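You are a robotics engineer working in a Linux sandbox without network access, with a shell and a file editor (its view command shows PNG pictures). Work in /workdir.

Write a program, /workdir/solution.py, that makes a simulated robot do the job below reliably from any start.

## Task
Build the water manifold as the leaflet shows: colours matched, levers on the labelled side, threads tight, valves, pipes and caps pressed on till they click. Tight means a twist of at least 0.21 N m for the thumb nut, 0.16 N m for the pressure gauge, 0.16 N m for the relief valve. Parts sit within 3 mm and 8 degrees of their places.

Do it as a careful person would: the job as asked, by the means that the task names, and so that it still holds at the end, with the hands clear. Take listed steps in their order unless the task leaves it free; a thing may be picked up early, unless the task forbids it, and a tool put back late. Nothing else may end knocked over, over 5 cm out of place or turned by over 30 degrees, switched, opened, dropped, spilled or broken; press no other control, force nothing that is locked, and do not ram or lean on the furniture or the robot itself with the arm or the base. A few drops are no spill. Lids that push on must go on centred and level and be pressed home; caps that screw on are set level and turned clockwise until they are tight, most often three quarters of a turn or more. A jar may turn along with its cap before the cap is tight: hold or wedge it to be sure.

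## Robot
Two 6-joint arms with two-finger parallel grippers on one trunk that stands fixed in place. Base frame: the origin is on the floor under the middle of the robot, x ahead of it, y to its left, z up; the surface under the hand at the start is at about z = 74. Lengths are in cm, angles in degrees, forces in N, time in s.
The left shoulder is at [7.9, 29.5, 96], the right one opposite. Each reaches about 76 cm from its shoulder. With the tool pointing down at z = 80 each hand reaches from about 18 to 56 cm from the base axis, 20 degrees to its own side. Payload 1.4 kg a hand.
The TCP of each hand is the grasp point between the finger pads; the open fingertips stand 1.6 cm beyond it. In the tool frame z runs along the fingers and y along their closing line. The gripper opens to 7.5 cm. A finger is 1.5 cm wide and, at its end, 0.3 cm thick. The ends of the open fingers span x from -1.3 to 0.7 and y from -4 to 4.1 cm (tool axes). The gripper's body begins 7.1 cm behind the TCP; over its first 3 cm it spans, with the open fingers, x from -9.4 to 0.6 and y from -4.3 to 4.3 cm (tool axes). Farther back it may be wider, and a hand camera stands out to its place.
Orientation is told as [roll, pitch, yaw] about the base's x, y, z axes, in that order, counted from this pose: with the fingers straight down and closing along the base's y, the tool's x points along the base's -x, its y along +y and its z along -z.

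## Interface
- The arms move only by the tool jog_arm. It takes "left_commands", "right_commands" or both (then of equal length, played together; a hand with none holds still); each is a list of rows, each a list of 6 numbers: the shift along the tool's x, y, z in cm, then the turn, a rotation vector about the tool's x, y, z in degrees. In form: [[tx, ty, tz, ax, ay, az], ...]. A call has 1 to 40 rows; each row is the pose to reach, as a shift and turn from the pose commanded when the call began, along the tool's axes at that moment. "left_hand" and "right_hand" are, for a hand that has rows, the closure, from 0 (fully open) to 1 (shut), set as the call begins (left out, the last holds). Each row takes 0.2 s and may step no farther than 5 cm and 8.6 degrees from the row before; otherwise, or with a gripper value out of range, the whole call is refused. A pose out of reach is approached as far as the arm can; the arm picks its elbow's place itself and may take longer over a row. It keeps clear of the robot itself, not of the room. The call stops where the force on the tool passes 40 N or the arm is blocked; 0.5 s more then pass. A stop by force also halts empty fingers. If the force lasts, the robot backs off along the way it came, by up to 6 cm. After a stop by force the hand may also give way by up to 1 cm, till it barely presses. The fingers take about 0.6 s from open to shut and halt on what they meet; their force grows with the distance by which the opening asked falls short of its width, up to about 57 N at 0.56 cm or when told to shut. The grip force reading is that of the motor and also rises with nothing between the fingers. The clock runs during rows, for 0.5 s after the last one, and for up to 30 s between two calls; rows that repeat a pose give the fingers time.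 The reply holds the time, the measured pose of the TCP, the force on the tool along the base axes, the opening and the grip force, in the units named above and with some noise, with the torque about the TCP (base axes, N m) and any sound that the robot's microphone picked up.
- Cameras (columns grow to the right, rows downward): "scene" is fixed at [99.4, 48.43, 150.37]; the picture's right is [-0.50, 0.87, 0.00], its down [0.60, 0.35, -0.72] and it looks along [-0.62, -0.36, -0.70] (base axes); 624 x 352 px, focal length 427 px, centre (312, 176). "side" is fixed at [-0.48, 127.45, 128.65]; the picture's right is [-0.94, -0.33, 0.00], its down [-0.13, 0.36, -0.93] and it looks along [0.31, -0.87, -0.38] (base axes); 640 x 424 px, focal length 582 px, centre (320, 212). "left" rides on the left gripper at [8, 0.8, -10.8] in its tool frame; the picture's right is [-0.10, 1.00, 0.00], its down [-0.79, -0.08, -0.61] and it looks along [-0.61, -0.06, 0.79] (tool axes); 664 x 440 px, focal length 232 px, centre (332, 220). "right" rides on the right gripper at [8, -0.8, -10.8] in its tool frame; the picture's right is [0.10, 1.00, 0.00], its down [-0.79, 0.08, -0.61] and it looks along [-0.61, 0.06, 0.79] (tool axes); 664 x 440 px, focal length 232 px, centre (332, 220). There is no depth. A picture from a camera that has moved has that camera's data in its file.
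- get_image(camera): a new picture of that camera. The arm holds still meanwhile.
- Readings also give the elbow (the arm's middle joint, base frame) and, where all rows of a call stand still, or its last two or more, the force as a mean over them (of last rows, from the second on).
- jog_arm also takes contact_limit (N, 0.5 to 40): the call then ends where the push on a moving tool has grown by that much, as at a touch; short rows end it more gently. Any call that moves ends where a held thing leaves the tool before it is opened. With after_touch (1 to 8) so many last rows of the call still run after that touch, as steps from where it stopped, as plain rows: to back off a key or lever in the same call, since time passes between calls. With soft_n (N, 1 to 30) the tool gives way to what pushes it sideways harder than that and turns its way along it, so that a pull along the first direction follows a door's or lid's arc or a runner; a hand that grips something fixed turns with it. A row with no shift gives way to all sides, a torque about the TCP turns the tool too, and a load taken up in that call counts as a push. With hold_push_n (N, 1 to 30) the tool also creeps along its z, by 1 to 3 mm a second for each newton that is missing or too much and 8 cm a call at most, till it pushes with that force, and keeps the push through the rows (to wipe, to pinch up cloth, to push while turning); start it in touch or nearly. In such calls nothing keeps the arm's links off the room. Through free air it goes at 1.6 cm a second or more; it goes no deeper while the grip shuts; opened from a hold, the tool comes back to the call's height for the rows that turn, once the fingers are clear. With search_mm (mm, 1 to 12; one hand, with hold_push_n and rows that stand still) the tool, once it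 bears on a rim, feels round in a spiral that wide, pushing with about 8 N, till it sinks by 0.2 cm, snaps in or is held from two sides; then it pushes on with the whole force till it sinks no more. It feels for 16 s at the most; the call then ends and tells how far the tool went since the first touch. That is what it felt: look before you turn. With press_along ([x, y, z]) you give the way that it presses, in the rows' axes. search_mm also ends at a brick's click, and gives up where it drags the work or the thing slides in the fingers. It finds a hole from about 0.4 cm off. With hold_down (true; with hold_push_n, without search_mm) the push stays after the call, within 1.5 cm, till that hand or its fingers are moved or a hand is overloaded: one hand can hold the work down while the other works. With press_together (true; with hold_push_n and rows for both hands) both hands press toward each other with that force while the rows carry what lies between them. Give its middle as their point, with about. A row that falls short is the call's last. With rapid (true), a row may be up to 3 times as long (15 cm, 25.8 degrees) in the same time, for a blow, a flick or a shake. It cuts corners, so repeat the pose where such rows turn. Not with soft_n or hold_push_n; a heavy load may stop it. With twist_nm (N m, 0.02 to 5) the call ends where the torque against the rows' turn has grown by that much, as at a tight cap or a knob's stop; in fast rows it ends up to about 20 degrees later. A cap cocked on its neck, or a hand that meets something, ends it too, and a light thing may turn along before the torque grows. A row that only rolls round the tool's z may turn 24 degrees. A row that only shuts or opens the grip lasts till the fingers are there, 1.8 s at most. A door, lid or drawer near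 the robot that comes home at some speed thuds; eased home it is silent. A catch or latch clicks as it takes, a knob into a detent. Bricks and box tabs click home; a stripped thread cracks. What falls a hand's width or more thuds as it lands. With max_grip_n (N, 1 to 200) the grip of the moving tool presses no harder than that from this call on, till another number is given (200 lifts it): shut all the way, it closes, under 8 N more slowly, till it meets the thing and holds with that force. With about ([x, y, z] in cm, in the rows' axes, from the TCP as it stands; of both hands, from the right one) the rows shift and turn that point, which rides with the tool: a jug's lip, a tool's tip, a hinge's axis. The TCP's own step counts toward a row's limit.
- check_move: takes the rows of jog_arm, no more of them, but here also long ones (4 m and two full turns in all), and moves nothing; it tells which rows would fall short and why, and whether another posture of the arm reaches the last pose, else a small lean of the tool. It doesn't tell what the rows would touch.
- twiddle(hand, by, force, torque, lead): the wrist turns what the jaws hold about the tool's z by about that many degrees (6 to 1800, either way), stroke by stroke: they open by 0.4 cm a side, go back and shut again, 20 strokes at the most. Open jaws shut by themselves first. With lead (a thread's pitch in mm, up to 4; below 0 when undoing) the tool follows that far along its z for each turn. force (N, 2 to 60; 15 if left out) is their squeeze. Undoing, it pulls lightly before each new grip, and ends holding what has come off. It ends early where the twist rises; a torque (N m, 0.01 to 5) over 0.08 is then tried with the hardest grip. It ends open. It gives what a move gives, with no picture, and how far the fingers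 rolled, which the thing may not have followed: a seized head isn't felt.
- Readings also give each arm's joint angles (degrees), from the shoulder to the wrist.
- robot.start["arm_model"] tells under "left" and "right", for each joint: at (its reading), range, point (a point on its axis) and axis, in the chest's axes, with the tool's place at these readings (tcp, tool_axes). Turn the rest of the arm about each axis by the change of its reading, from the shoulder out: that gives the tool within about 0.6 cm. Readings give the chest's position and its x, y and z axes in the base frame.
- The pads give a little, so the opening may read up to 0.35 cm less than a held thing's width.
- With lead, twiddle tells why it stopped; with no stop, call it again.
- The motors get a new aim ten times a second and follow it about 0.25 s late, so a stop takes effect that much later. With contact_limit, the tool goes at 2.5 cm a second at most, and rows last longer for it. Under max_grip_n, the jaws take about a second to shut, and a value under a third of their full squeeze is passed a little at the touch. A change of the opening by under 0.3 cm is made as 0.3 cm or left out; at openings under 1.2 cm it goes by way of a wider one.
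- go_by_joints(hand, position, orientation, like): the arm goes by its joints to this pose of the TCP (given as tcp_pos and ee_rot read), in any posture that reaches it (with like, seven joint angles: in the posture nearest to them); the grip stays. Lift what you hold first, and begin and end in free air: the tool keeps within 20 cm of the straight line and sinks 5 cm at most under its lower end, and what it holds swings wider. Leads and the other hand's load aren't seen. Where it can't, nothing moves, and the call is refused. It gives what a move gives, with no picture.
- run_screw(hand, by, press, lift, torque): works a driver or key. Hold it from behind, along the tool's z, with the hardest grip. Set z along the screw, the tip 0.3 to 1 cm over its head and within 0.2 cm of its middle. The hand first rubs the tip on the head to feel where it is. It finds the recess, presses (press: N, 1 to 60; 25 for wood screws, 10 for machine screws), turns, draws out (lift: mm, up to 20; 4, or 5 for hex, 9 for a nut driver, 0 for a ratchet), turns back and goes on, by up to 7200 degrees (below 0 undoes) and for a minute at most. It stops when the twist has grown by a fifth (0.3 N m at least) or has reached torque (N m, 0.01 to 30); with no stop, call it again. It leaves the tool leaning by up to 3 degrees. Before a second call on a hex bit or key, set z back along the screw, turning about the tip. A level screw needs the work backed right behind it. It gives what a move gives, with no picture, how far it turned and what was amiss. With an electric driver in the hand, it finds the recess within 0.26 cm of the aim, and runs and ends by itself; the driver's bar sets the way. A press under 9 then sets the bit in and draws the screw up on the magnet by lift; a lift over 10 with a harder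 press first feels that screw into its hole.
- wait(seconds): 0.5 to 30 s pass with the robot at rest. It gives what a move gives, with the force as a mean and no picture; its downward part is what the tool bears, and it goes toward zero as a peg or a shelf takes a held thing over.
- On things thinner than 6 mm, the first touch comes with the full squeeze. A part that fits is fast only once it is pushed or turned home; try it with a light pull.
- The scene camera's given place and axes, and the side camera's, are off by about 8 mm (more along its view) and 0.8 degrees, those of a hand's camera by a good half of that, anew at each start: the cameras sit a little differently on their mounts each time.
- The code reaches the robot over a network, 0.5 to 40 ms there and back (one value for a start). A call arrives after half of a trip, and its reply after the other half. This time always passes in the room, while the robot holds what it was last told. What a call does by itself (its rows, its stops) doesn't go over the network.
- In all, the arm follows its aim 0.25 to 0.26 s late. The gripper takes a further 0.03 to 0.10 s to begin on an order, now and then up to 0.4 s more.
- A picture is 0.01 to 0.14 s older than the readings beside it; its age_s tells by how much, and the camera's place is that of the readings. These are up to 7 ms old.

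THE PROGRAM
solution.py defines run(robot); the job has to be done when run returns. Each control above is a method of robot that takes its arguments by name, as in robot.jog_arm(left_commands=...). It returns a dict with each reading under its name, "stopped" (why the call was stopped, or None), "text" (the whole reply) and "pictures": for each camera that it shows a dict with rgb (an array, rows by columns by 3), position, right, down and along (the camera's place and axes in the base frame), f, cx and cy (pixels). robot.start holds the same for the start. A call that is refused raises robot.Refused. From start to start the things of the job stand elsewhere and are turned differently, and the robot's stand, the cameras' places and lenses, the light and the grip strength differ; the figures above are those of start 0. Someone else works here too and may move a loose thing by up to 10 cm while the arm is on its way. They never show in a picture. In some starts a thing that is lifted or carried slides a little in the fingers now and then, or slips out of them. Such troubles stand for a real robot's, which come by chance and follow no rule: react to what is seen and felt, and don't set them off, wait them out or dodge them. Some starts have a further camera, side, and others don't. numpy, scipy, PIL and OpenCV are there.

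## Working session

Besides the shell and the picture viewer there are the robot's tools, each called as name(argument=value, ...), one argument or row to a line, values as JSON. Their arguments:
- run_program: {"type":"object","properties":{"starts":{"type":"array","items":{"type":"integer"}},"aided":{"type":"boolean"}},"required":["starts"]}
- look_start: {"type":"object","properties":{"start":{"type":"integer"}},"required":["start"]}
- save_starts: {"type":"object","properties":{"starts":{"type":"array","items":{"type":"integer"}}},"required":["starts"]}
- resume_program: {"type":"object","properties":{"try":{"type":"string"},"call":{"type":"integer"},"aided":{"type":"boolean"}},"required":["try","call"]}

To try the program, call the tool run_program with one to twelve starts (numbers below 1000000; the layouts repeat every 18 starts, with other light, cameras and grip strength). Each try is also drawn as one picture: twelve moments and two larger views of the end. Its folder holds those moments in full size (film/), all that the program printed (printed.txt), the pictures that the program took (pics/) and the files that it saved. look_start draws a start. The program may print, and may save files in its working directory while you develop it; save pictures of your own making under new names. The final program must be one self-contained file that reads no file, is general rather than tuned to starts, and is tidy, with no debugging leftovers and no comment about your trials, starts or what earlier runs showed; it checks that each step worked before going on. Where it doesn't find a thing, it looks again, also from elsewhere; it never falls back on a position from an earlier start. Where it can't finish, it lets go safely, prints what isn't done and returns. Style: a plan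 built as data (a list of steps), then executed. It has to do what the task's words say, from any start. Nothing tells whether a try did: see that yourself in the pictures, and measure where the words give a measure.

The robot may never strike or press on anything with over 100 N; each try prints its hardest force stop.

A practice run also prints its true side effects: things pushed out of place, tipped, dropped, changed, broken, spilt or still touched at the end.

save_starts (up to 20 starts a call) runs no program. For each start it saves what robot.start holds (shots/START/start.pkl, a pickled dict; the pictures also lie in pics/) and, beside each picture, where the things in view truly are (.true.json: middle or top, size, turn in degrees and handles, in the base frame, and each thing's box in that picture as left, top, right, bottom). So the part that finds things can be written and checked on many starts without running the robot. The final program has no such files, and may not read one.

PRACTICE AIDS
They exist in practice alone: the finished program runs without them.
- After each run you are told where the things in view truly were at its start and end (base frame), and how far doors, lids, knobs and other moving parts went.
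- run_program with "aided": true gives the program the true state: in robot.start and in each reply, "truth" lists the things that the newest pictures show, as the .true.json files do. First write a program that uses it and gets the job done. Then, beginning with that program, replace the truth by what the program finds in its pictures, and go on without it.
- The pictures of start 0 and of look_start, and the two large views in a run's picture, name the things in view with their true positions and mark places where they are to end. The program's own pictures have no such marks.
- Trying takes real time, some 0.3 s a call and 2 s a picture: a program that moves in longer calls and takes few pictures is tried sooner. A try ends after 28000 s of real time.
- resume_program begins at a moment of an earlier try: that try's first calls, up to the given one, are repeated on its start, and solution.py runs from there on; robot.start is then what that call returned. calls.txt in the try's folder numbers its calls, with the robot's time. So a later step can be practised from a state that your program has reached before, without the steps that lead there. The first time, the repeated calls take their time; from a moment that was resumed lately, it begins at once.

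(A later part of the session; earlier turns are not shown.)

```bash
cd /workdir; cat src/30_vision.py src/35_detect.py
```

```text
# ---------------------------------------------------------------- pictures

class Palette:
    """Tells colours apart in one camera's pictures, with the wooden table as the reference."""

    LEVELS = 56
    STEPS = np.round(np.sqrt(np.arange(256) / 255) * (LEVELS - 1)).astype(np.int32)

    def __init__(self, wood):
        self.wood = unit(wood)
        values = 255 * np.linspace(0, 1, self.LEVELS) ** 2
        logs = np.log(np.c_[tuple(combinations(values, values, values))] + 6) - np.log(wood + 6)
        logs[:, 1:] -= logs[:, :1]
        density = np.zeros((COLOURS, len(logs)))
        for colour, weight, *numbers in SHADES:
            root = np.zeros((3, 3))
            root[np.tril_indices(3)] = numbers[3:]
            apart = (logs - numbers[:3]) @ np.linalg.inv(root).T
            density[colour] += weight / root.diagonal().prod() * (1 + dot(apart, apart) / 12) ** -7.5
        density[WOOD] *= 4
        second, first = np.sort(density, axis=0)[-2:]
        rival = np.where(density == first, second, first)
        self.table = np.round(255 * density / (density + 0.3 * rival + 0.02)).astype(np.uint8)
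        self.table[SHINY] = 128

    def index(self, rgb):
        steps = self.STEPS[cv2.GaussianBlur(rgb, (0, 0), 0.6)]
        return (steps[..., 0] * self.LEVELS + steps[..., 1]) * self.LEVELS + steps[..., 2]


class Shot:
    """A hand camera's picture with the pose from which it was taken."""

    def __init__(self, picture, camera, palette, hand=(), told=None):
        self.rgb = np.ascontiguousarray(picture["rgb"], np.uint8)
        self.focal, self.centre = picture["f"], np.array([picture["cx"], picture["cy"]])
        self.extent = np.array(self.rgb.shape[1::-1])
        self.camera, self.palette, self.hand, self.told = camera, palette, list(hand), told
        self.shades = palette.index(self.rgb) if palette else None
        self.open = cv2.erode(1 - self.cover(self.fingers()), np.ones((5, 5)), borderValue=0)

    def odds(self, colour):
        """For each pixel, from 0 to 1, how well it goes with a colour."""
        return self.palette.table[colour][self.shades] / np.float32(255)

    def odds_at(self, colours, pixels):
        columns, rows = self.cells(pixels)
        return self.palette.table[colours, self.shades[rows, columns]] / np.float32(255)

    def cells(self, pixels):
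        return (np.clip(pixels[..., k], 0, self.extent[k] - 1).astype(np.int32) for k in (0, 1))

    def shows(self, points, mask=None):
        """Which points lie in the picture, clear of the hand."""
        columns, rows = self.cells(self.project(points))
        ahead = (points - self.origin) @ self.camera[:3, 2] > 2
        return ahead & ((self.open if mask is None else mask)[rows, columns] > 0)

    def cover(self, bodies):
        """The picture's pixels that some (solids, pose) pairs would fill."""
        mask = np.zeros(self.rgb.shape[:2], np.uint8)
        for solids, frame in bodies:
            for solid in solids:
                corners = apply(frame, solid.corners)
                if ((corners - self.origin) @ self.camera[:3, 2]).max() > 1:
                    hull = cv2.convexHull(np.round(4 * self.project(corners) - 2).astype(np.int32))
                    cv2.fillConvexPoly(mask, hull, 1, shift=2)
        return mask

    @property
    def origin(self):
        return self.camera[:3, 3]

    def fingers(self):
        return [(solids, self.camera @ frame) for solids, frame in self.hand]

    def project(self, points):
        local = (np.asarray(points) - self.origin) @ self.camera[:3, :3]
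        return self.centre + self.focal * local[..., :2] / np.maximum(local[..., 2:], 0.5)

    def rays(self, pixels):
        flat = (np.asarray(pixels, float) - self.centre) / self.focal
        return unit(np.concatenate([flat, np.ones(flat.shape[:-1] + (1,))], -1) @ self.camera[:3, :3].T)

    def at_height(self, pixels, height):
        rays = self.rays(pixels)
        return self.origin + rays * (height - self.origin[2]) / np.minimum(rays[..., 2:], -1e-3)

    def inside(self, pixels, border=2):
        return ((pixels > border) & (pixels < self.extent - border)).all(-1)

    @staticmethod
    def sample(image, pixels):
        """The image's values at a two-dimensional array of pixels."""
        grid = (pixels - 0.5).astype(np.float32)
        return cv2.remap(image.astype(np.float32, copy=False), grid, None, cv2.INTER_LINEAR, borderMode=cv2.BORDER_REPLICATE)


def wood_colour(shots):
    """The usual colour of the table before the robot."""
    points = np.c_[tuple(combinations(np.arange(24, 52, 0.5), np.arange(-45, 45, 0.5), [TABLE]))]
    rgb = np.vstack([shot.sample(shot.rgb, shot.project(points[shot.shows(points)])[None])[0] for shot in shots])
    return np.median(rgb[rgb[:, 0] >= min(1.3, np.median(rgb[:, 0] / (rgb[:, 2] + 1))) * rgb[:, 2]], 0)


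def outline(shot, solids, frame, others, spacing):
    """Points on a thing's visible colour edges: place on the thing, pixel, normal, colours inside and outside."""
    points, normals = [], []
    for solid in solids:
        corners = apply(frame, solid.corners)
        hull = cv2.convexHull(shot.project(corners).astype(np.float32), returnPoints=False)[:, 0]
        ring = corners[np.r_[hull, hull[0]]]
        steps = np.diff(shot.project(ring), axis=0)
        run = np.r_[0, np.cumsum(np.linalg.norm(steps, axis=1))]
        along = np.arange(spacing / 2, min(run[-1], 3000), spacing)
        side = np.searchsorted(run, along) - 1
        share = (along - run[side]) / (run[side + 1] - run[side])
        points.append(ring[side] + share[:, None] * (ring[side + 1] - ring[side]))
        normals.append(unit(steps[side] @ [[0, -1], [1, 0]]))
    points, normals = np.vstack(points), np.vstack(normals)
    pixels = shot.project(points)
    keep = shot.inside(pixels, 4) & ((points - shot.origin) @ shot.camera[:3, 2] > 2)
    points, pixels, normals = points[keep], pixels[keep], normals[keep]
    count = len(points)
    rays = shot.rays(np.vstack([pixels - 0.4 * normals, pixels + 0.8 * normals, pixels + 3 * normals,
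                                pixels - 3 * normals]))
    own_depth, own = cast([(solids, frame)], shot.origin, rays[:2 * count])
    other_depth, other = cast(others, shot.origin, rays)
    distance = np.linalg.norm(points - shot.origin, axis=1)
    outer = np.where(own_depth[count:] < other_depth[count:2 * count], own[count:], other[count:2 * count])
    keep = (own_depth[:count] < distance + 0.3) & (own_depth[count:] > distance - 0.3) & (outer != own[:count])
    keep &= own[:count] != SHINY
    keep &= (other_depth.reshape(4, -1) > distance).all(0) & (own_depth[:count] > distance - 1.5)
    return apply(inverse(frame), points[keep]), pixels[keep], normals[keep], own[:count][keep], outer[keep]


def find_edges(shot, pixels, normals, inner, outer, reach):
    """How far along each normal the picture turns from the inner colour to the outer; NaN where it does not."""
    offsets = np.arange(-reach - 3, reach + 3.01, 0.5)
    lines = pixels[:, None] + offsets[None, :, None] * normals[:, None]
    rows = np.arange(len(pixels))
    rgb = ndimage.gaussian_filter1d(shot.sample(shot.rgb, lines), 1.2, axis=1)
    chance = ndimage.uniform_filter1d(shot.odds_at(inner[:, None], lines), 4, axis=1)
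    fits = np.roll(chance, 4, 1) * (1 - np.roll(chance, -3, 1))
    step = np.roll(rgb, -4, 1) - np.roll(rgb, 4, 1)
    step[inner == GREY] = shot.palette.wood * shot.palette.wood.sum() - 1  # blind to the plate's dark, warm sides
    slope = np.maximum((np.gradient(rgb, axis=1) * unit(step)).sum(-1), 0)
    peaks = (slope >= np.roll(slope, 1, 1)) & (slope > np.roll(slope, -1, 1)) & (abs(offsets) <= reach)
    score = peaks * fits * np.minimum(slope / (0.03 * rgb.max(-1) + 2), 1.5) * shot.inside(lines, 3)
    best = (score * (1 - 0.4 * (offsets / reach) ** 2)).argmax(1).clip(1, len(offsets) - 2)
    before, peak, after = slope[rows, best - 1], slope[rows, best], slope[rows, best + 1]
    found = offsets[best] + 0.25 * (before - after) / np.minimum(before - 2 * peak + after, -1e-6)
    return np.where(score[rows, best] > 0.12, found, np.nan)


@dataclass
class Fit:
    frame: np.ndarray
    information: np.ndarray
    hits: int
    total: int

    @property
    def share(self):
        return self.hits / max(self.total, 1)


def refine(shots, solids, frame, spread, others=(), reaches=(6, 4, 2.5, 1.5), spacing=2.0):
    """Fits a thing's pose to its edges. The spread is the covariance of the twist from the given pose."""
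    prior, stiffness = frame, np.linalg.inv(spread + 1e-10 * np.eye(6))
    information, hits, total = np.zeros((6, 6)), 0, 0
    for reach in reaches:
        marks, total = [], 0
        for shot in shots:
            points, pixels, normals, inner, outer = outline(shot, solids, frame, [*others, *shot.fingers()], spacing)
            total += len(points)
            if len(points):
                offsets = find_edges(shot, pixels, normals, inner, outer, reach)
                good = np.isfinite(offsets)
                marks.append((shot, points[good], (pixels + offsets[:, None] * normals)[good], normals[good]))
        if sum(len(mark[1]) for mark in marks) < 8:
            return Fit(frame, np.zeros((6, 6)), 0, total)
        for scale in max(reach / 4, 0.4) * np.array([3, 1.5, 1, 1]):
            misses, slopes = map(np.concatenate, zip(*(edge_misses(frame, *mark) for mark in marks)))
            weights = 1 / (1 + (misses / scale) ** 2) ** 2 / scale ** 2 * min(spacing / 6, 1)
            information = slopes.T @ (slopes * weights[:, None])
            pull = slopes.T @ (weights * misses) + stiffness @ twist_between(frame, prior)
            frame = nudged(frame, np.linalg.solve(information + stiffness, pull))
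        hits = int((abs(misses) < 0.8).sum())
    return Fit(frame, information, hits, total)


def edge_misses(frame, shot, points, pixels, normals):
    """How far the found edges lie from the model's, in pixels, and how a twist of the thing changes that."""
    world = apply(frame, points)
    local = (world - shot.origin) @ shot.camera[:3, :3]
    flat = local[:, :2] / local[:, 2:]
    push = shot.focal / local[:, 2:] * np.c_[normals, -(normals * flat).sum(1)] @ shot.camera[:3, :3].T
    misses = ((pixels - shot.centre - shot.focal * flat) * normals).sum(1)
    return misses, np.c_[np.cross(world - frame[:3, 3], push), push]


def carried(covariance, start, end):
    """A twist's covariance about one point, told about another."""
    change = np.eye(6)
    change[3:, :3] = np.cross(np.eye(3), end - start).T
    return change @ covariance @ change.T


def spreads(tilt, spin, across, up):
    return np.diag([tilt * DEG, tilt * DEG, spin * DEG, across, across, up]) ** 2


# ---------------------------------------------------------------- finding parts

def lattice(step, count):
    """Level shifts on a square grid, the shortest first."""
    shifts = np.c_[tuple(combinations(*[step * np.arange(-count, count + 1)] * 2, [0]))]
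    return shifts[np.argsort(dot(shifts, shifts))]


def likeness(shot, kind, frame, mask, shifts=np.zeros((1, 3))):
    """How much a picture looks like a part at a pose, for each of some shifts of it.

    Gives the agreement (1 at best), the share of the part that is in view, and its area in square cm.
    """
    centre = apply(frame, kind.middle) + shifts.mean(0)
    points, colours, count, area = kind.face(unit(centre - shot.origin) @ frame[:3, :3])
    local = ((apply(frame, points) - shot.origin) @ shot.camera[:3, :3]).astype(np.float32)
    local = local + (shifts @ shot.camera[:3, :3]).astype(np.float32)[:, None]
    columns, rows = shot.cells(shot.centre + shot.focal * local[..., :2] / np.maximum(local[..., 2:], 0.5))
    shown = mask[rows, columns]
    odds = shot.palette.table[colours, shot.shades[rows, columns]] * shown / np.float32(255)
    seen, spill = shown[:, :count].mean(1), odds[:, count:].sum(1) / (shown[:, count:].sum(1) + 1)
    return 2 * odds[:, :count].mean(1) - seen * (1 + spill * (0.6 + spill)), seen, area


def best_shots(shots, point, count=3):
    """The few pictures that show a place best."""
    near = point + np.array([[0, 0, 0], [2, 0, 0], [-2, 0, 0], [0, 2, 0], [0, -2, 0], [0, 0, 2]])
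    seen = [shot for shot in shots if shot.shows(near).sum() >= 4]
    return sorted(seen, key=lambda shot: size(point - shot.origin) ** 2 / max(shot.origin[2] - point[2], 1)
                  + 5 * (~shot.shows(near)).sum())[:count]


def postures(kind):
    """The ways in which a part may rest on a floor, each with its middle over the origin."""
    count = 90 if kind is BAR else 16
    for rest in kind.rests:
        level = abs(rest[2, 2]) > 0.99
        for yaw in np.arange(1 if level and not kind.keyed else count) * 2 * math.pi / count:
            yield pose(rotation=about(Z, yaw)) @ rest


def polish(shot, kind, frame, mask):
    """Slides and turns a part on its floor till the picture fits best."""
    level = abs(frame[2, 2]) > 0.99 and not kind.keyed
    for step in (0.25, 0.12):
        shifts = lattice(step, 2)
        turns = [0] if level else step / kind.reach * np.array([0, -1, 1, -2, 2])
        frames = [swing(about(Z, yaw), apply(frame, kind.middle)) @ frame for yaw in turns]
        scores = np.array([likeness(shot, kind, each, mask, shifts)[0] for each in frames])
        best, shift = np.unravel_index(scores.argmax(), scores.shape)
        frame = shifted(frames[best], shifts[shift])
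    return frame


class Sighting:
    """A part as it may be seen in some pictures. Each picture's pose is a little off, so each has its own frame."""

    def __init__(self, kind, frame, shot, shots, masks, slack):
        self.kind, self.frames = kind, {shot: polish(shot, kind, frame, masks[shot])}
        frame, shifts = self.frames[shot], lattice(slack / 4, 4)
        for other in best_shots(shots, apply(frame, kind.middle)):
            if other is not shot:
                scores = likeness(other, kind, frame, masks[other], shifts)[0] - 0.15 * dot(shifts, shifts)
                self.frames[other] = shifted(frame, shifts[scores.argmax()])
        self.part, self.edges = Part(kind, frame), None
        self.weigh(masks)

    def weigh(self, masks):
        agreement, seen, area = np.array([np.hstack(likeness(shot, self.kind, frame, masks[shot]))
                                          for shot, frame in self.frames.items()]).T
        self.share = agreement.sum() / max(seen.sum(), 0.8, 0.5 * len(seen))
        self.worth = max(self.share, 0) * area.mean() * (1 if self.edges is None else 0.2 + 0.8 * self.edges)
        self.worth *= 1 if self.part.frame[2, 2] > 0.9 else 0.9 if self.kind.height > 4.5 else 0.7

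    def trace(self, masks, others):
        """Fits the part to its edges in each picture and notes how many of them are where they should be."""
        fits = {shot: refine([shot], self.kind.solids, frame, rest_spread(self.kind, frame, up=0.2), others, (3, 1.5))
                for shot, frame in self.frames.items()}
        self.edges = sum(fit.hits for fit in fits.values()) / (1 + sum(fit.total for fit in fits.values()))
        self.frames = {shot: fit.frame for shot, fit in fits.items()}
        self.part.frame = self.frames[best_shots(self.frames, self.part.centre)[0] if len(fits) > 1 else next(iter(fits))]
        self.weigh(masks)


def proposals(shots, kind, places, masks, slack):
    """Likely sightings of a part with its middle over some of these places."""
    found, frames = [], list(postures(kind))
    tiles = np.unique(np.floor(places[:, :2] / 6), axis=0, return_inverse=True)[1].ravel()
    for tile in np.unique(tiles):
        shifts = places[tiles == tile]
        for shot in best_shots(shots, shifts.mean(0) + Z, 2):
            scores = np.array([likeness(shot, kind, frame, masks[shot], shifts)[0] for frame in frames])
            for _ in range(4):
                best, shift = np.unravel_index(scores.argmax(), scores.shape)
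                if scores[best, shift] < 0.1:
                    break
                found.append(Sighting(kind, shifted(frames[best], shifts[shift]), shot, shots, masks, slack))
                alike = np.array([frame[:3, 2] @ frames[best][:3, 2] > 0.5 and (frame[:3, 0] @ frames[best][:3, 0] > 0.3
                                                                               or not kind.keyed) for frame in frames])
                scores[np.ix_(alike, np.linalg.norm(shifts - shifts[shift], axis=1) < 1.8)] = -1
    return found


def hints(shots, masks, colour, places):
    """Which places of a level grid have this colour somewhere above them."""
    best = 0
    for height in (1.0, 2.2, 3.6):
        points = places + Z * height
        shown = np.array([shot.shows(points, masks[shot]) & (np.linalg.norm(points - shot.origin, axis=-1) < 45)
                          for shot in shots])
        odds = np.array([shot.odds_at(colour, shot.project(points)) for shot in shots])
        best = np.maximum(best, (odds * shown).sum(0) / np.maximum(shown.sum(0), 1))
    return best > 0.35


def overlap(first, second):
    """Whether two parts' solids run deep into each other."""
    if size(first.centre - second.centre) > first.kind.reach + second.kind.reach:
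        return False
    for a, b in ((first, second), (second, first)):
        points = apply(inverse(b.frame) @ a.frame, np.vstack([a.kind.skin, a.kind.middle]))
        if min(solid.distance(points).min() for solid in b.kind.solids) < -0.55:
            return True
    return False


def find_parts(shots, scene, wanted, around, span, known, slack=1.0):
    """Looks for loose parts within a span of a point. Wanted counts the kinds; known parts are left out."""
    cell = 0.45
    places = np.stack(np.meshgrid(*(around[k] + np.arange(-span[k], span[k], cell) for k in (0, 1)), [0],
                                  indexing="ij"), -1)[:, :, 0]
    places[..., 2] = scene.floor(places)
    others = [part.body for part in known] + scene.leaflet + [(TRUNK, shifted(scene.trunk, 0.8 * X))]
    masks = {shot: shot.open * (1 - shot.cover(others)) for shot in shots}
    colours = {kind: {solid.colour for solid in kind.solids} - {SHINY} for kind in wanted}
    apart = {colour: cell * ndimage.distance_transform_edt(~hints(shots, masks, colour, places))
             for colour in set().union(*colours.values())}
    candidates = []
    for kind in wanted:
        distances = np.sort([apart[colour] for colour in colours[kind]], axis=0)
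        near = (distances[0] < 0.5) & (distances[:2].max(0) < kind.reach - 0.3)
        if kind is BAR:
            near = (apart[BRIGHT] < 0.4) & (apart[COPPER] < 5)
        candidates += proposals(shots, kind, places[near], masks, slack)
    found = []
    while candidates := [each for each in candidates if each.share > 0.25]:
        best = max(candidates, key=lambda each: each.worth)
        part = best.part
        if sum(each.kind is part.kind for each in found) >= wanted[part.kind] or any(
                overlap(part, other) for other in [*known, *found]):
            candidates.remove(best)
            continue
        if best.edges is None:
            best.trace(masks, [each.body for each in [*known, *found]])
            continue
        candidates.remove(best)
        part.share, part.edges = best.share, best.edges
        for shot in shots:
            masks[shot] = masks[shot] * (1 - shot.cover([(part.kind.solids, best.frames.get(shot, part.frame))]))
        for each in candidates:
            if size(each.part.centre - part.centre) < each.kind.reach + part.kind.reach + 4:
                each.weigh(masks)
        found.append(part)
    return found


def track(shots, scene, part, slack=1.2):
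    """Corrects a resting part's pose by close pictures. Gives whether it is there, or None if it is out of view."""
    kind, others = part.kind, scene.bodies(part)
    nearer = [other.body for other in scene.parts if other is not part
              and size(other.centre - shots[-1].origin) < size(part.centre - shots[-1].origin) - 1]
    mask, shifts = shots[-1].open * (1 - shots[-1].cover(nearer)), lattice(slack / 5, 5)
    agreement, seen, _ = likeness(shots[-1], kind, part.frame, mask, shifts)
    if seen[0] < 0.5:
        return None
    frame = shifted(part.frame, shifts[(agreement - 0.1 * dot(shifts, shifts)).argmax()])
    frame = polish(shots[-1], kind, frame, mask)
    fit = refine(shots, kind.solids, frame, rest_spread(kind, frame, up=0.3), others, (5, 3, 2, 1.5))
    agreement, seen, _ = likeness(shots[-1], kind, fit.frame, mask)
    part.share, part.edges = agreement[0] / max(seen[0], 0.5), fit.share
    if agreement[0] < 0.2 * seen[0] or fit.share < 0.35:
        return False
    part.frame = fit.frame
    return True


def rest_spread(kind, frame, across=0.4, up=0.12):
    """How far a resting part may be from a rough pose."""
    upright = abs(frame[2, 2]) > 0.99
    spin = 2 if kind is BAR else 12
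    spread = spreads(0.3, 0.01 if upright and not kind.keyed else spin, across, up)
    return carried(spread, apply(frame, kind.middle), frame[:3, 3])
```

```bash
cd /workdir; cat src/40_arm.py src/45_scene.py src/50_motion.py
```

```text
# ---------------------------------------------------------------- arm geometry and calibration

class Chain:
    """Forward and inverse kinematics of one arm as its motors tell them."""

    JOINTS = [0, 1, 3, 4, 5, 6]
    MASSES = np.array([[0, 0, 0, 0, 0, 0, 0], [0, 0.7, 0.7, 0, 0, 0, 0], [0, 0, 0.5, 0.5, 0, 0, 0],
                       [0, 0, 0, 0, 0.45, 0, 0], [0, 0, 0, 0, 0, 0.4, 0], [0, 0, 0, 0, 0, 0.35, 0.35]])
    SHARES = np.cumsum(MASSES[::-1], 0)[::-1]

    def __init__(self, model, chest):
        def of(key):
            return np.array(model[key], float)[self.JOINTS]
        self.rest, self.limits = of("at") * DEG, of("range") * DEG
        self.points, self.axes = of("point") + chest, unit(of("axis"))
        self.tool = pose(np.array(model["tcp"]) + chest, turn(rotvec_of(np.array(model["tool_axes"]).T)))
        self.wrist = self.points[4] + self.axes[4] * (self.axes[4] @ (self.points[5] - self.points[4]))
        self.wrist_in_tool = apply(inverse(self.tool), self.wrist)

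    def forward(self, joints):
        """The tool's pose, and each joint's axis and a point on it."""
        motions = swing(about(self.axes, joints - self.rest), self.points)
        for k in range(1, 6):
            motions[..., k, :, :] = motions[..., k - 1, :, :] @ motions[..., k, :, :]
        return motions[..., 5, :, :] @ self.tool, turned(motions, self.axes), apply(motions, self.points)

    def weight_torques(self, tool, axes, points):
        moments = self.SHARES @ np.concatenate([points, tool[..., None, :3, 3]], -2)
        levers = moments - self.SHARES.sum(1)[:, None] * points
        return 0.0981 * (axes[..., 1] * levers[..., 0] - axes[..., 0] * levers[..., 1])

    def backward(self, tool):
        """Joint angles for a pose, elbow up; NaN where the arm is too short."""
        axes, points = self.axes, self.points
        pitch = axes[1]
        base = angle_about(axes[0], self.wrist - points[0], apply(tool, self.wrist_in_tool) - points[0])
        flat = swing(about(axes[0], -base), points[0]) @ tool
        change = flat[..., :3, :3] @ self.tool[:3, :3].T
        roll_axis = change @ axes[5]
        side_axis = np.cross(pitch, roll_axis) * np.sign(np.cross(pitch, axes[5]) @ axes[4])
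        bend = angle_about(pitch, axes[4], side_axis)
        bent = about(pitch, bend)
        span = apply(flat, self.wrist_in_tool) + bent @ (points[3] - self.wrist) - points[1]
        upper, lower = points[2] - points[1], points[3] - points[2]
        cosine = (dot(span, span) - upper @ upper - lower @ lower) / (2 * size(upper) * size(lower))
        elbow = np.arccos(np.where(abs(cosine) < 1, cosine, np.nan)) - angle_about(pitch, upper, lower)
        shoulder = angle_about(pitch, upper + about(pitch, elbow) @ lower, span)
        side = angle_about(bent @ axes[4], bent @ axes[5], roll_axis)
        roll = angle_about(roll_axis, bent @ axes[4], change @ axes[4])
        return wrap(self.rest + np.stack([base, shoulder, elbow, bend - shoulder - elbow, side, roll], -1))

    def margin(self, joints):
        """How far the joints stay from their limits, with 3 degrees for each cm of reach that is left."""
        upper, lower = self.points[2] - self.points[1], self.points[3] - self.points[2]
        span = upper + about(self.axes[1], joints[..., 2] - self.rest[2]) @ lower
        spare = (size(upper) + size(lower) - np.linalg.norm(span, axis=-1)) * 3 * DEG
        limits = np.minimum(joints - self.limits[:, 0], self.limits[:, 1] - joints).min(-1)
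        return np.nan_to_num(np.minimum(limits, spare), nan=-1.0)


class Calibration:
    """Where the hand camera truly is, given what the motors tell.

    The unknowns are the pose of the arm's foot, the joints' zero errors, their sag under weight and the
    camera's pose on the last link. They are fitted to the views of the mounting plate.
    """

    PRIOR = np.r_[0, -0.9 * DEG, 0, 0, 0, 0, np.zeros(4), np.array([0.05, 0.08, 0.45, 1.0]) * DEG, np.zeros(6)]
    SPREAD = np.r_[np.array([0.3, 0.4, 8.0]) * DEG, 6.0, 6.0, 0.5, np.array([0.9, 0.9, 2.5, 2.5]) * DEG,
                   np.array([0.04, 0.08, 0.2, 0.4]) * DEG, np.array([0.6, 0.6, 4.0]) * DEG, 0.6, 0.6, 0.6]
    JITTER = np.array([0.09, 0.03, 0.03, 0.04, 0.04, 0.04]) * DEG
    PLAY = 0.11 * DEG

    def __init__(self, chain):
        self.chain, self.values, self.views = chain, self.PRIOR.copy(), []
        self.covariance = np.diag(self.SPREAD ** 2)

    @property
    def foot(self):
        """The rigid motion from the told pose of the arm's foot to the true one."""
        return pose(self.values[3:6]) @ swing(turn(self.values[:3]), self.chain.points[0])

    def arm_error(self, joints, slack=0.0):
        """The rigid motion from the told pose of the last link to the true one."""
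        values = self.values
        told, axes, points = self.chain.forward(joints)
        bent = joints + np.r_[slack, values[6:10], 0]
        bent[..., 1:5] += self.chain.weight_torques(told, axes, points)[..., 1:5] * values[10:14]
        return self.foot @ self.chain.forward(bent)[0] @ inverse(told)

    def mount_error(self, told_lens):
        """The camera's true pose in the told axes of the tool."""
        return nudged(told_lens, self.values[14:])

    def camera(self, joints, slack, told_tool, told_lens):
        return self.arm_error(joints, slack) @ told_tool @ self.mount_error(told_lens)

    def sensitivity(self, joints, camera):
        """The camera's twist for each unknown, and the covariance that the joints' play adds."""
        tool, axes, points = self.chain.forward(joints)
        at, none = camera[:3, 3], np.zeros((3, 3))
        by_joint = np.c_[axes, np.cross(axes, at - points)]
        weights = self.chain.weight_torques(tool, axes, points)[1:5, None]
        rows = np.vstack([np.c_[np.eye(3), np.cross(np.eye(3), at - points[0])], np.c_[none, np.eye(3)],
                          by_joint[1:5], by_joint[1:5] * weights,
                          np.c_[tool[:3, :3].T, none], np.c_[none, tool[:3, :3].T]])
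        play = by_joint.T @ np.diag(self.JITTER ** 2) @ by_joint
        return rows.T, play + np.diag([0.03 * DEG] * 3 + [0.02] * 3) ** 2

    def uncertainty(self, joints, camera):
        slopes, play = self.sensitivity(joints, camera)
        return slopes @ self.covariance @ slopes.T + play

    def learn(self, told, camera, information):
        """Adds a measured camera pose and fits the unknowns anew."""
        slopes, play = self.sensitivity(told[0], camera)
        weight = np.linalg.inv(np.linalg.inv(information + 1e-3 * np.eye(6)) + play)
        self.views.append((told, camera, slopes, weight))
        for _ in range(3):
            normal = np.diag(self.SPREAD ** -2.0)
            pull = normal @ (self.PRIOR - self.values)
            for view, seen, slopes, weight in self.views:
                miss = twist_between(self.camera(*view), seen)
                trust = 1.0 if seen is camera and _ == 0 else 1 / (1 + miss @ weight @ miss / 40)
                normal = normal + trust * slopes.T @ weight @ slopes
                pull = pull + trust * slopes.T @ weight @ miss
            self.covariance = np.linalg.inv(normal)
            self.values = self.values + self.covariance @ pull


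# ---------------------------------------------------------------- what stands on the table

@dataclass(eq=False)
class Part:
    kind: Kind
    frame: np.ndarray
    fitted: bool = False

    @property
    def centre(self):
        return apply(self.frame, self.kind.middle)

    @property
    def body(self):
        return self.kind.solids, self.frame


class Obstacles:
    """The table and some (solids, pose) pairs, ready for tests of clearance."""

    def __init__(self, bodies):
        self.planes, self.boxes = [], []
        for solids, frame in bodies:
            for solid in solids:
                corners = apply(frame, solid.corners)
                self.planes.append(solid.planes @ inverse(frame))
                self.boxes.append([corners.min(0), corners.max(0)])
        self.boxes = np.array(self.boxes).reshape(-1, 2, 3)

    def gap(self, spheres, enough=1.5):
        """The least distance from some balls to any obstacle, up to what is enough."""
        centres, radii = spheres[:, :3], spheres[:, 3]
        least = min(enough, (centres[:, 2] - radii).min() - TABLE)
        low, high = centres - (radii + enough)[:, None], centres + (radii + enough)[:, None]
        for k in np.flatnonzero((self.boxes[:, 0] < high.max(0)).all(1) & (self.boxes[:, 1] > low.min(0)).all(1)):
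            near = np.flatnonzero(low[:, 2] < self.boxes[k, 1, 2])
            near = near[(low[near] < self.boxes[k, 1]).all(1) & (high[near] > self.boxes[k, 0]).all(1)]
            if len(near):
                planes = self.planes[k]
                least = min(least, ((centres[near] @ planes[:, :3].T + planes[:, 3]).max(1) - radii[near]).min())
        return least


def placed(frames, spheres):
    """Balls given in a frame's axes, for one frame or for many."""
    frames = frames.reshape(-1, 4, 4)
    centres = spheres[:, :3] @ frames[:, :3, :3].swapaxes(1, 2) + frames[:, None, :3, 3]
    return np.c_[centres.reshape(-1, 3), np.tile(spheres[:, 3], len(frames))]


class Scene:
    """All that is known to stand on the table."""

    def __init__(self):
        self.plate, self.trunk, self.trays, self.parts = None, np.eye(4), {}, []
        self.unknown = [([box(WOOD, (0, 90), (-80, 80), (TABLE, TABLE + 8))], np.eye(4))]
        self.leaflet = []

    def fixtures(self):
        found = [] if self.plate is None else [(PLATE + STUDS, self.plate)]
        return found + self.leaflet + [(TRAY + PEGS[side], frame) for side, frame in self.trays.items()]

    def bodies(self, *skip):
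        return [part.body for part in self.parts if part not in skip]

    def obstacles(self, *skip):
        return Obstacles([(TRUNK, self.trunk), *self.unknown, *self.fixtures(), *self.bodies(*skip)])

    def floor(self, places):
        """The height of what a loose thing would stand on."""
        height = np.full(places.shape[:-1], TABLE)
        stands = [(self.plate, PLATE_WIDTH, PLATE_LENGTH, PLATE_TOP),
                  *[(frame, TRAY_LENGTH, TRAY_WIDTH, TRAY_FLOOR) for frame in self.trays.values()]]
        for frame, length, width, top in stands:
            local = (places[..., :2] - frame[:2, 3]) @ frame[:2, :2]
            height[(abs(local) < [length / 2, width / 2]).all(-1)] = TABLE + top
        return height


# ---------------------------------------------------------------- moving and looking with one arm

CLEAR = 1.3


class Arm:
    """One arm with its hand camera. Poses are true ones unless they are called told."""

    def __init__(self, robot, side, scene):
        self.robot, self.side, self.sign, self.scene = robot, side, 1 if side == "left" else -1, scene
        self.chain = Chain(robot.start["arm_model"][side], np.array(robot.start["chest position"]))
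        self.calibration = Calibration(self.chain)
        self.joints, self.slack, self.held, self.hold = None, 0.0, None, np.eye(4)
        self.take(robot.wait(seconds=1))
        self.command = self.told
        picture = robot.get_image(camera=side)["pictures"][side]
        self.told_lens = inverse(self.told) @ self.told_camera(picture)
        self.lens = self.told_lens
        self.palette = None

    @staticmethod
    def told_camera(picture):
        axes = np.c_[picture["right"], picture["down"], picture["along"]]
        return pose(picture["position"], turn(rotvec_of(axes)))

    def take(self, reply):
        def reading(name):
            return np.array(reply[f"{self.side}_{name}"], float)
        rotation = Rotation.from_euler("xyz", reading("ee_rot"), degrees=True).as_matrix()
        self.told = pose(reading("tcp_pos"), rotation @ TOOL_DOWN)
        joints, rough = self.chain.backward(self.told), reading("joint angles")[Chain.JOINTS] * DEG
        if not abs(joints - rough).max() < DEG:
            joints = rough
        if self.joints is not None:
            self.slack = float(np.clip(self.slack - joints[0] + self.joints[0], -Calibration.PLAY, Calibration.PLAY))
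        self.joints, self.width, self.force = joints, float(reading("width")), reading("ft_force")
        return reply

    @property
    def tool(self):
        return self.calibration.camera(self.joints, self.slack, self.told, self.told_lens) @ inverse(self.lens)

    @property
    def link_to_tool(self):
        return self.calibration.mount_error(self.told_lens) @ inverse(self.lens)

    def tool_at(self, joints):
        return self.calibration.arm_error(joints) @ self.chain.forward(joints)[0] @ self.link_to_tool

    def solve(self, tool):
        """The joints that put the tool at a true pose, or at each of many; NaN where it is out of reach."""
        link = tool @ inverse(self.link_to_tool)
        joints = self.chain.backward(inverse(self.calibration.arm_error(self.joints)) @ link)
        for _ in range(3):
            joints = self.chain.backward(inverse(self.calibration.arm_error(joints)) @ link)
        return joints

    def margin(self, tool):
        return self.chain.margin(self.solve(tool))

    def reach(self, tool):
        joints = self.solve(tool)
        if self.chain.margin(joints) < 0:
            raise Trouble(f"the {self.side} arm cannot reach {tool[:3, 3].round(1)}")
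        return joints

    def balls_at(self, joints, width):
        """Balls that cover the hand, the wrist and the forearm."""
        points = self.chain.forward(joints)[2].reshape(-1, 6, 3)
        limb = np.vstack([points[:, 4], *[points[:, 3] * (1 - s) + points[:, 2] * s for s in (0, 0.25, 0.5)]])
        return np.vstack([placed(self.tool_at(joints), hand_balls(width)), balls(limb, 5.5)])

    def gap_at(self, joints, obstacles, width=None):
        spheres = self.balls_at(joints, self.width if width is None else width)
        if self.held:
            spheres = np.vstack([spheres, placed(self.tool_at(joints) @ self.hold, balls(self.held.kind.skin, 0))])
        return obstacles.gap(spheres)

    def play(self, poses, width=None, **options):
        """Runs through told poses, one a row. Gives the last reply."""
        for first in range(0, len(poses), 40):
            batch = poses[first:first + 40]
            steps = [inverse(self.command) @ told for told in batch]
            rows = [[*map(float, step[:3, 3]), *map(float, rotvec_of(step[:3, :3]) / DEG)] for step in steps]
            if width is not None:
                options[f"{self.side}_hand"] = float(np.clip(1 - width / OPEN, 0, 1))
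            reply = self.take(self.robot.jog_arm(**{f"{self.side}_commands": rows}, **options))
            self.command = pose(batch[-1][:3, 3], turn(rotvec_of(batch[-1][:3, :3])))
            if "out of reach" in reply["text"] and not reply["stopped"]:
                reply["stopped"] = "a row fell short"
            if reply["stopped"] or "hold_push_n" in options or "soft_n" in options:
                self.command = self.told
                break
        return reply

    def sweep(self, start, goal, stride, twist):
        """Joint angles from one posture to another, in steps no longer than these."""
        count = int(abs(goal - start).max() / twist) + 1
        while True:
            joints = np.linspace(start, goal, count + 1)
            tools = self.chain.forward(joints)[0]
            turns = np.linalg.norm(rotvec_of(tools[1:, :3, :3] @ tools[:-1, :3, :3].swapaxes(1, 2)), axis=1)
            worst = max(turns.max() / twist, np.linalg.norm(np.diff(tools[:, :3, 3], axis=0), axis=1).max() / stride)
            if worst <= 1:
                return joints[1:]
            count = int(count * worst) + 1

    def route(self, goal, width):
        """Postures that lead to a posture through free air."""
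        obstacles, start = self.scene.obstacles(self.held), self.joints
        need = min(CLEAR, self.gap_at(start, obstacles, width) - 0.1, self.gap_at(goal, obstacles, width) - 0.1)

        def free(a, b):
            return self.gap_at(self.sweep(a, b, 1.5, 6 * DEG), obstacles, width) >= need

        def escapes(end):
            tool = self.tool_at(end)
            inwards = unit((self.chain.points[0] - tool[:3, 3]) * [1, 1, 0])
            lifts = [Z * up + inwards * back for up in (4, 8, 13, 18) for back in (0, 3, 8)]
            raised = [joints for joints in self.solve(shifted(tool, lifts)) if self.chain.margin(joints) > 0]
            return [end] + [joints for joints in raised if free(end, joints)]

        if free(start, goal):
            return [goal]
        pairs = sorted(((a, b) for a in escapes(start) for b in escapes(goal)),
                       key=lambda pair: size(pair[0] - start) + size(pair[1] - goal))
        for a, b in pairs[::1 + len(pairs) // 30]:
            if free(a, b):
                return [a, b, goal]
        high = np.array([0, 0, 105, 60, 90, 0]) * DEG
        for a, b in pairs[::-1 - len(pairs) // 10]:
            way = [a, np.r_[a[0], high[1:5], a[5]], np.r_[b[0], high[1:5], b[5]], b]
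            if all(map(free, way, way[1:])):
                return way + [goal]
        raise Trouble(f"the {self.side} arm finds no free way")

    def travel(self, tool, width=None):
        """Goes to a pose through free air."""
        if not abs(self.chain.backward(self.command) - self.joints).max() < 10 * DEG:
            self.play(self.path(self.told, 2.0))
        way = [self.chain.backward(self.command)]
        way += self.route(self.reach(tool), self.width if width is None else max(width, self.width))
        joints = np.vstack([[*self.sweep(a, b, 3.0, 7.5 * DEG), b] for a, b in zip(way, way[1:]) if size(a - b) > 0])
        poses = self.chain.forward(joints)[0]
        for first in range(0, len(poses), 22):
            self.expect_free(self.play(poses[first:first + 22], width))

    def path(self, goal, step):
        twist = twist_between(self.command, goal)
        count = int(max(size(twist[3:]) / step, size(twist[:3]) / (6 * DEG))) + 1
        return nudged(self.command, twist * np.linspace(0, 1, count + 1)[1:, None])

    def line(self, tool, step=2.0, width=None, **options):
        """Goes straight to a pose."""
        return self.play(self.path(self.chain.forward(self.reach(tool))[0], step), width, **options)

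    def shift(self, by, step=2.0, width=None, **options):
        return self.play(self.path(shifted(self.command, by), step), width, **options)

    def expect_free(self, reply):
        if reply["stopped"]:
            raise Trouble(f"the {self.side} arm was stopped: {reply['stopped']}")

    def settle(self, tool, within=0.06, height=0.15, rounds=8):
        """Nudges the soft arm till it rests at a pose."""
        for _ in range(rounds):
            miss = twist_between(self.tool, tool)
            if size(miss[3:5]) < within and abs(miss[5]) < height and size(miss[:3]) < 0.8 * DEG:
                return True
            miss[3:] *= min(1.0, 1.0 / (size(miss[3:]) + 1e-9))
            miss[:3] *= min(0.6, 3 * DEG / (size(miss[:3]) + 1e-9))
            self.play([nudged(self.command, 0.8 * miss)])
        return False

    def look(self):
        self.take(self.robot.wait(seconds=0.5))
        picture = self.robot.get_image(camera=self.side)["pictures"][self.side]
        told = (self.joints, self.slack, self.told_camera(picture) @ inverse(self.told_lens), self.told_lens)
        hand = [(solids, inverse(self.lens) @ frame) for solids, frame in hand_bodies(self.width)]
        camera = self.calibration.camera(*told)
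        if self.palette is None:
            self.palette = Palette(wood_colour([Shot(picture, camera, None, hand)]))
        return Shot(picture, camera, self.palette, hand, told)

    def aimed(self, target, distance, yaw, pitch, roll=0.0, drop=-25 * DEG):
        """Tool poses from which the camera shows a point some angle below the picture's middle."""
        cameras = tool_pose((0, 0, 0), yaw, pitch, roll) @ self.lens
        rays = turned(cameras, [0, math.sin(drop), math.cos(drop)])
        cameras[..., :3, 3] = target - rays * np.asarray(distance)[..., None]
        return cameras @ inverse(self.lens), rays

    def first_free(self, tools, costs):
        """The cheapest of some poses that is in reach and clear of everything."""
        joints, obstacles = self.solve(tools), self.scene.obstacles(self.held)
        order = np.argsort(costs + 0.1 * np.linalg.norm(joints - self.joints, axis=1))
        for k in order[self.chain.margin(joints)[order] > 4 * DEG][:600]:
            if self.gap_at(joints[k], obstacles) >= 1.5:
                return tools[k]
        raise Trouble(f"the {self.side} arm finds no place to look from")

    def look_at(self, target, distance, along=-Z):
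        """Takes a picture of a point from about this far and in about this direction."""
        yaw, pitch, roll, far = combinations(np.arange(-135, 136, 15) * DEG, np.arange(-45, 21, 10) * DEG,
                                             np.arange(-30, 31, 15) * DEG, distance * np.array([0.85, 1, 1.2, 1.5]))
        tools, rays = self.aimed(target, far, yaw, pitch, roll)
        hidden = np.isfinite(cast([(TRUNK, self.scene.trunk)], target + 2 * Z, -rays)[0])
        costs = angle_between(rays, along) + abs(far / distance - 1) + 0.3 * abs(roll) + 5 * hidden
        self.travel(self.first_free(tools, costs))
        return self.look()
```

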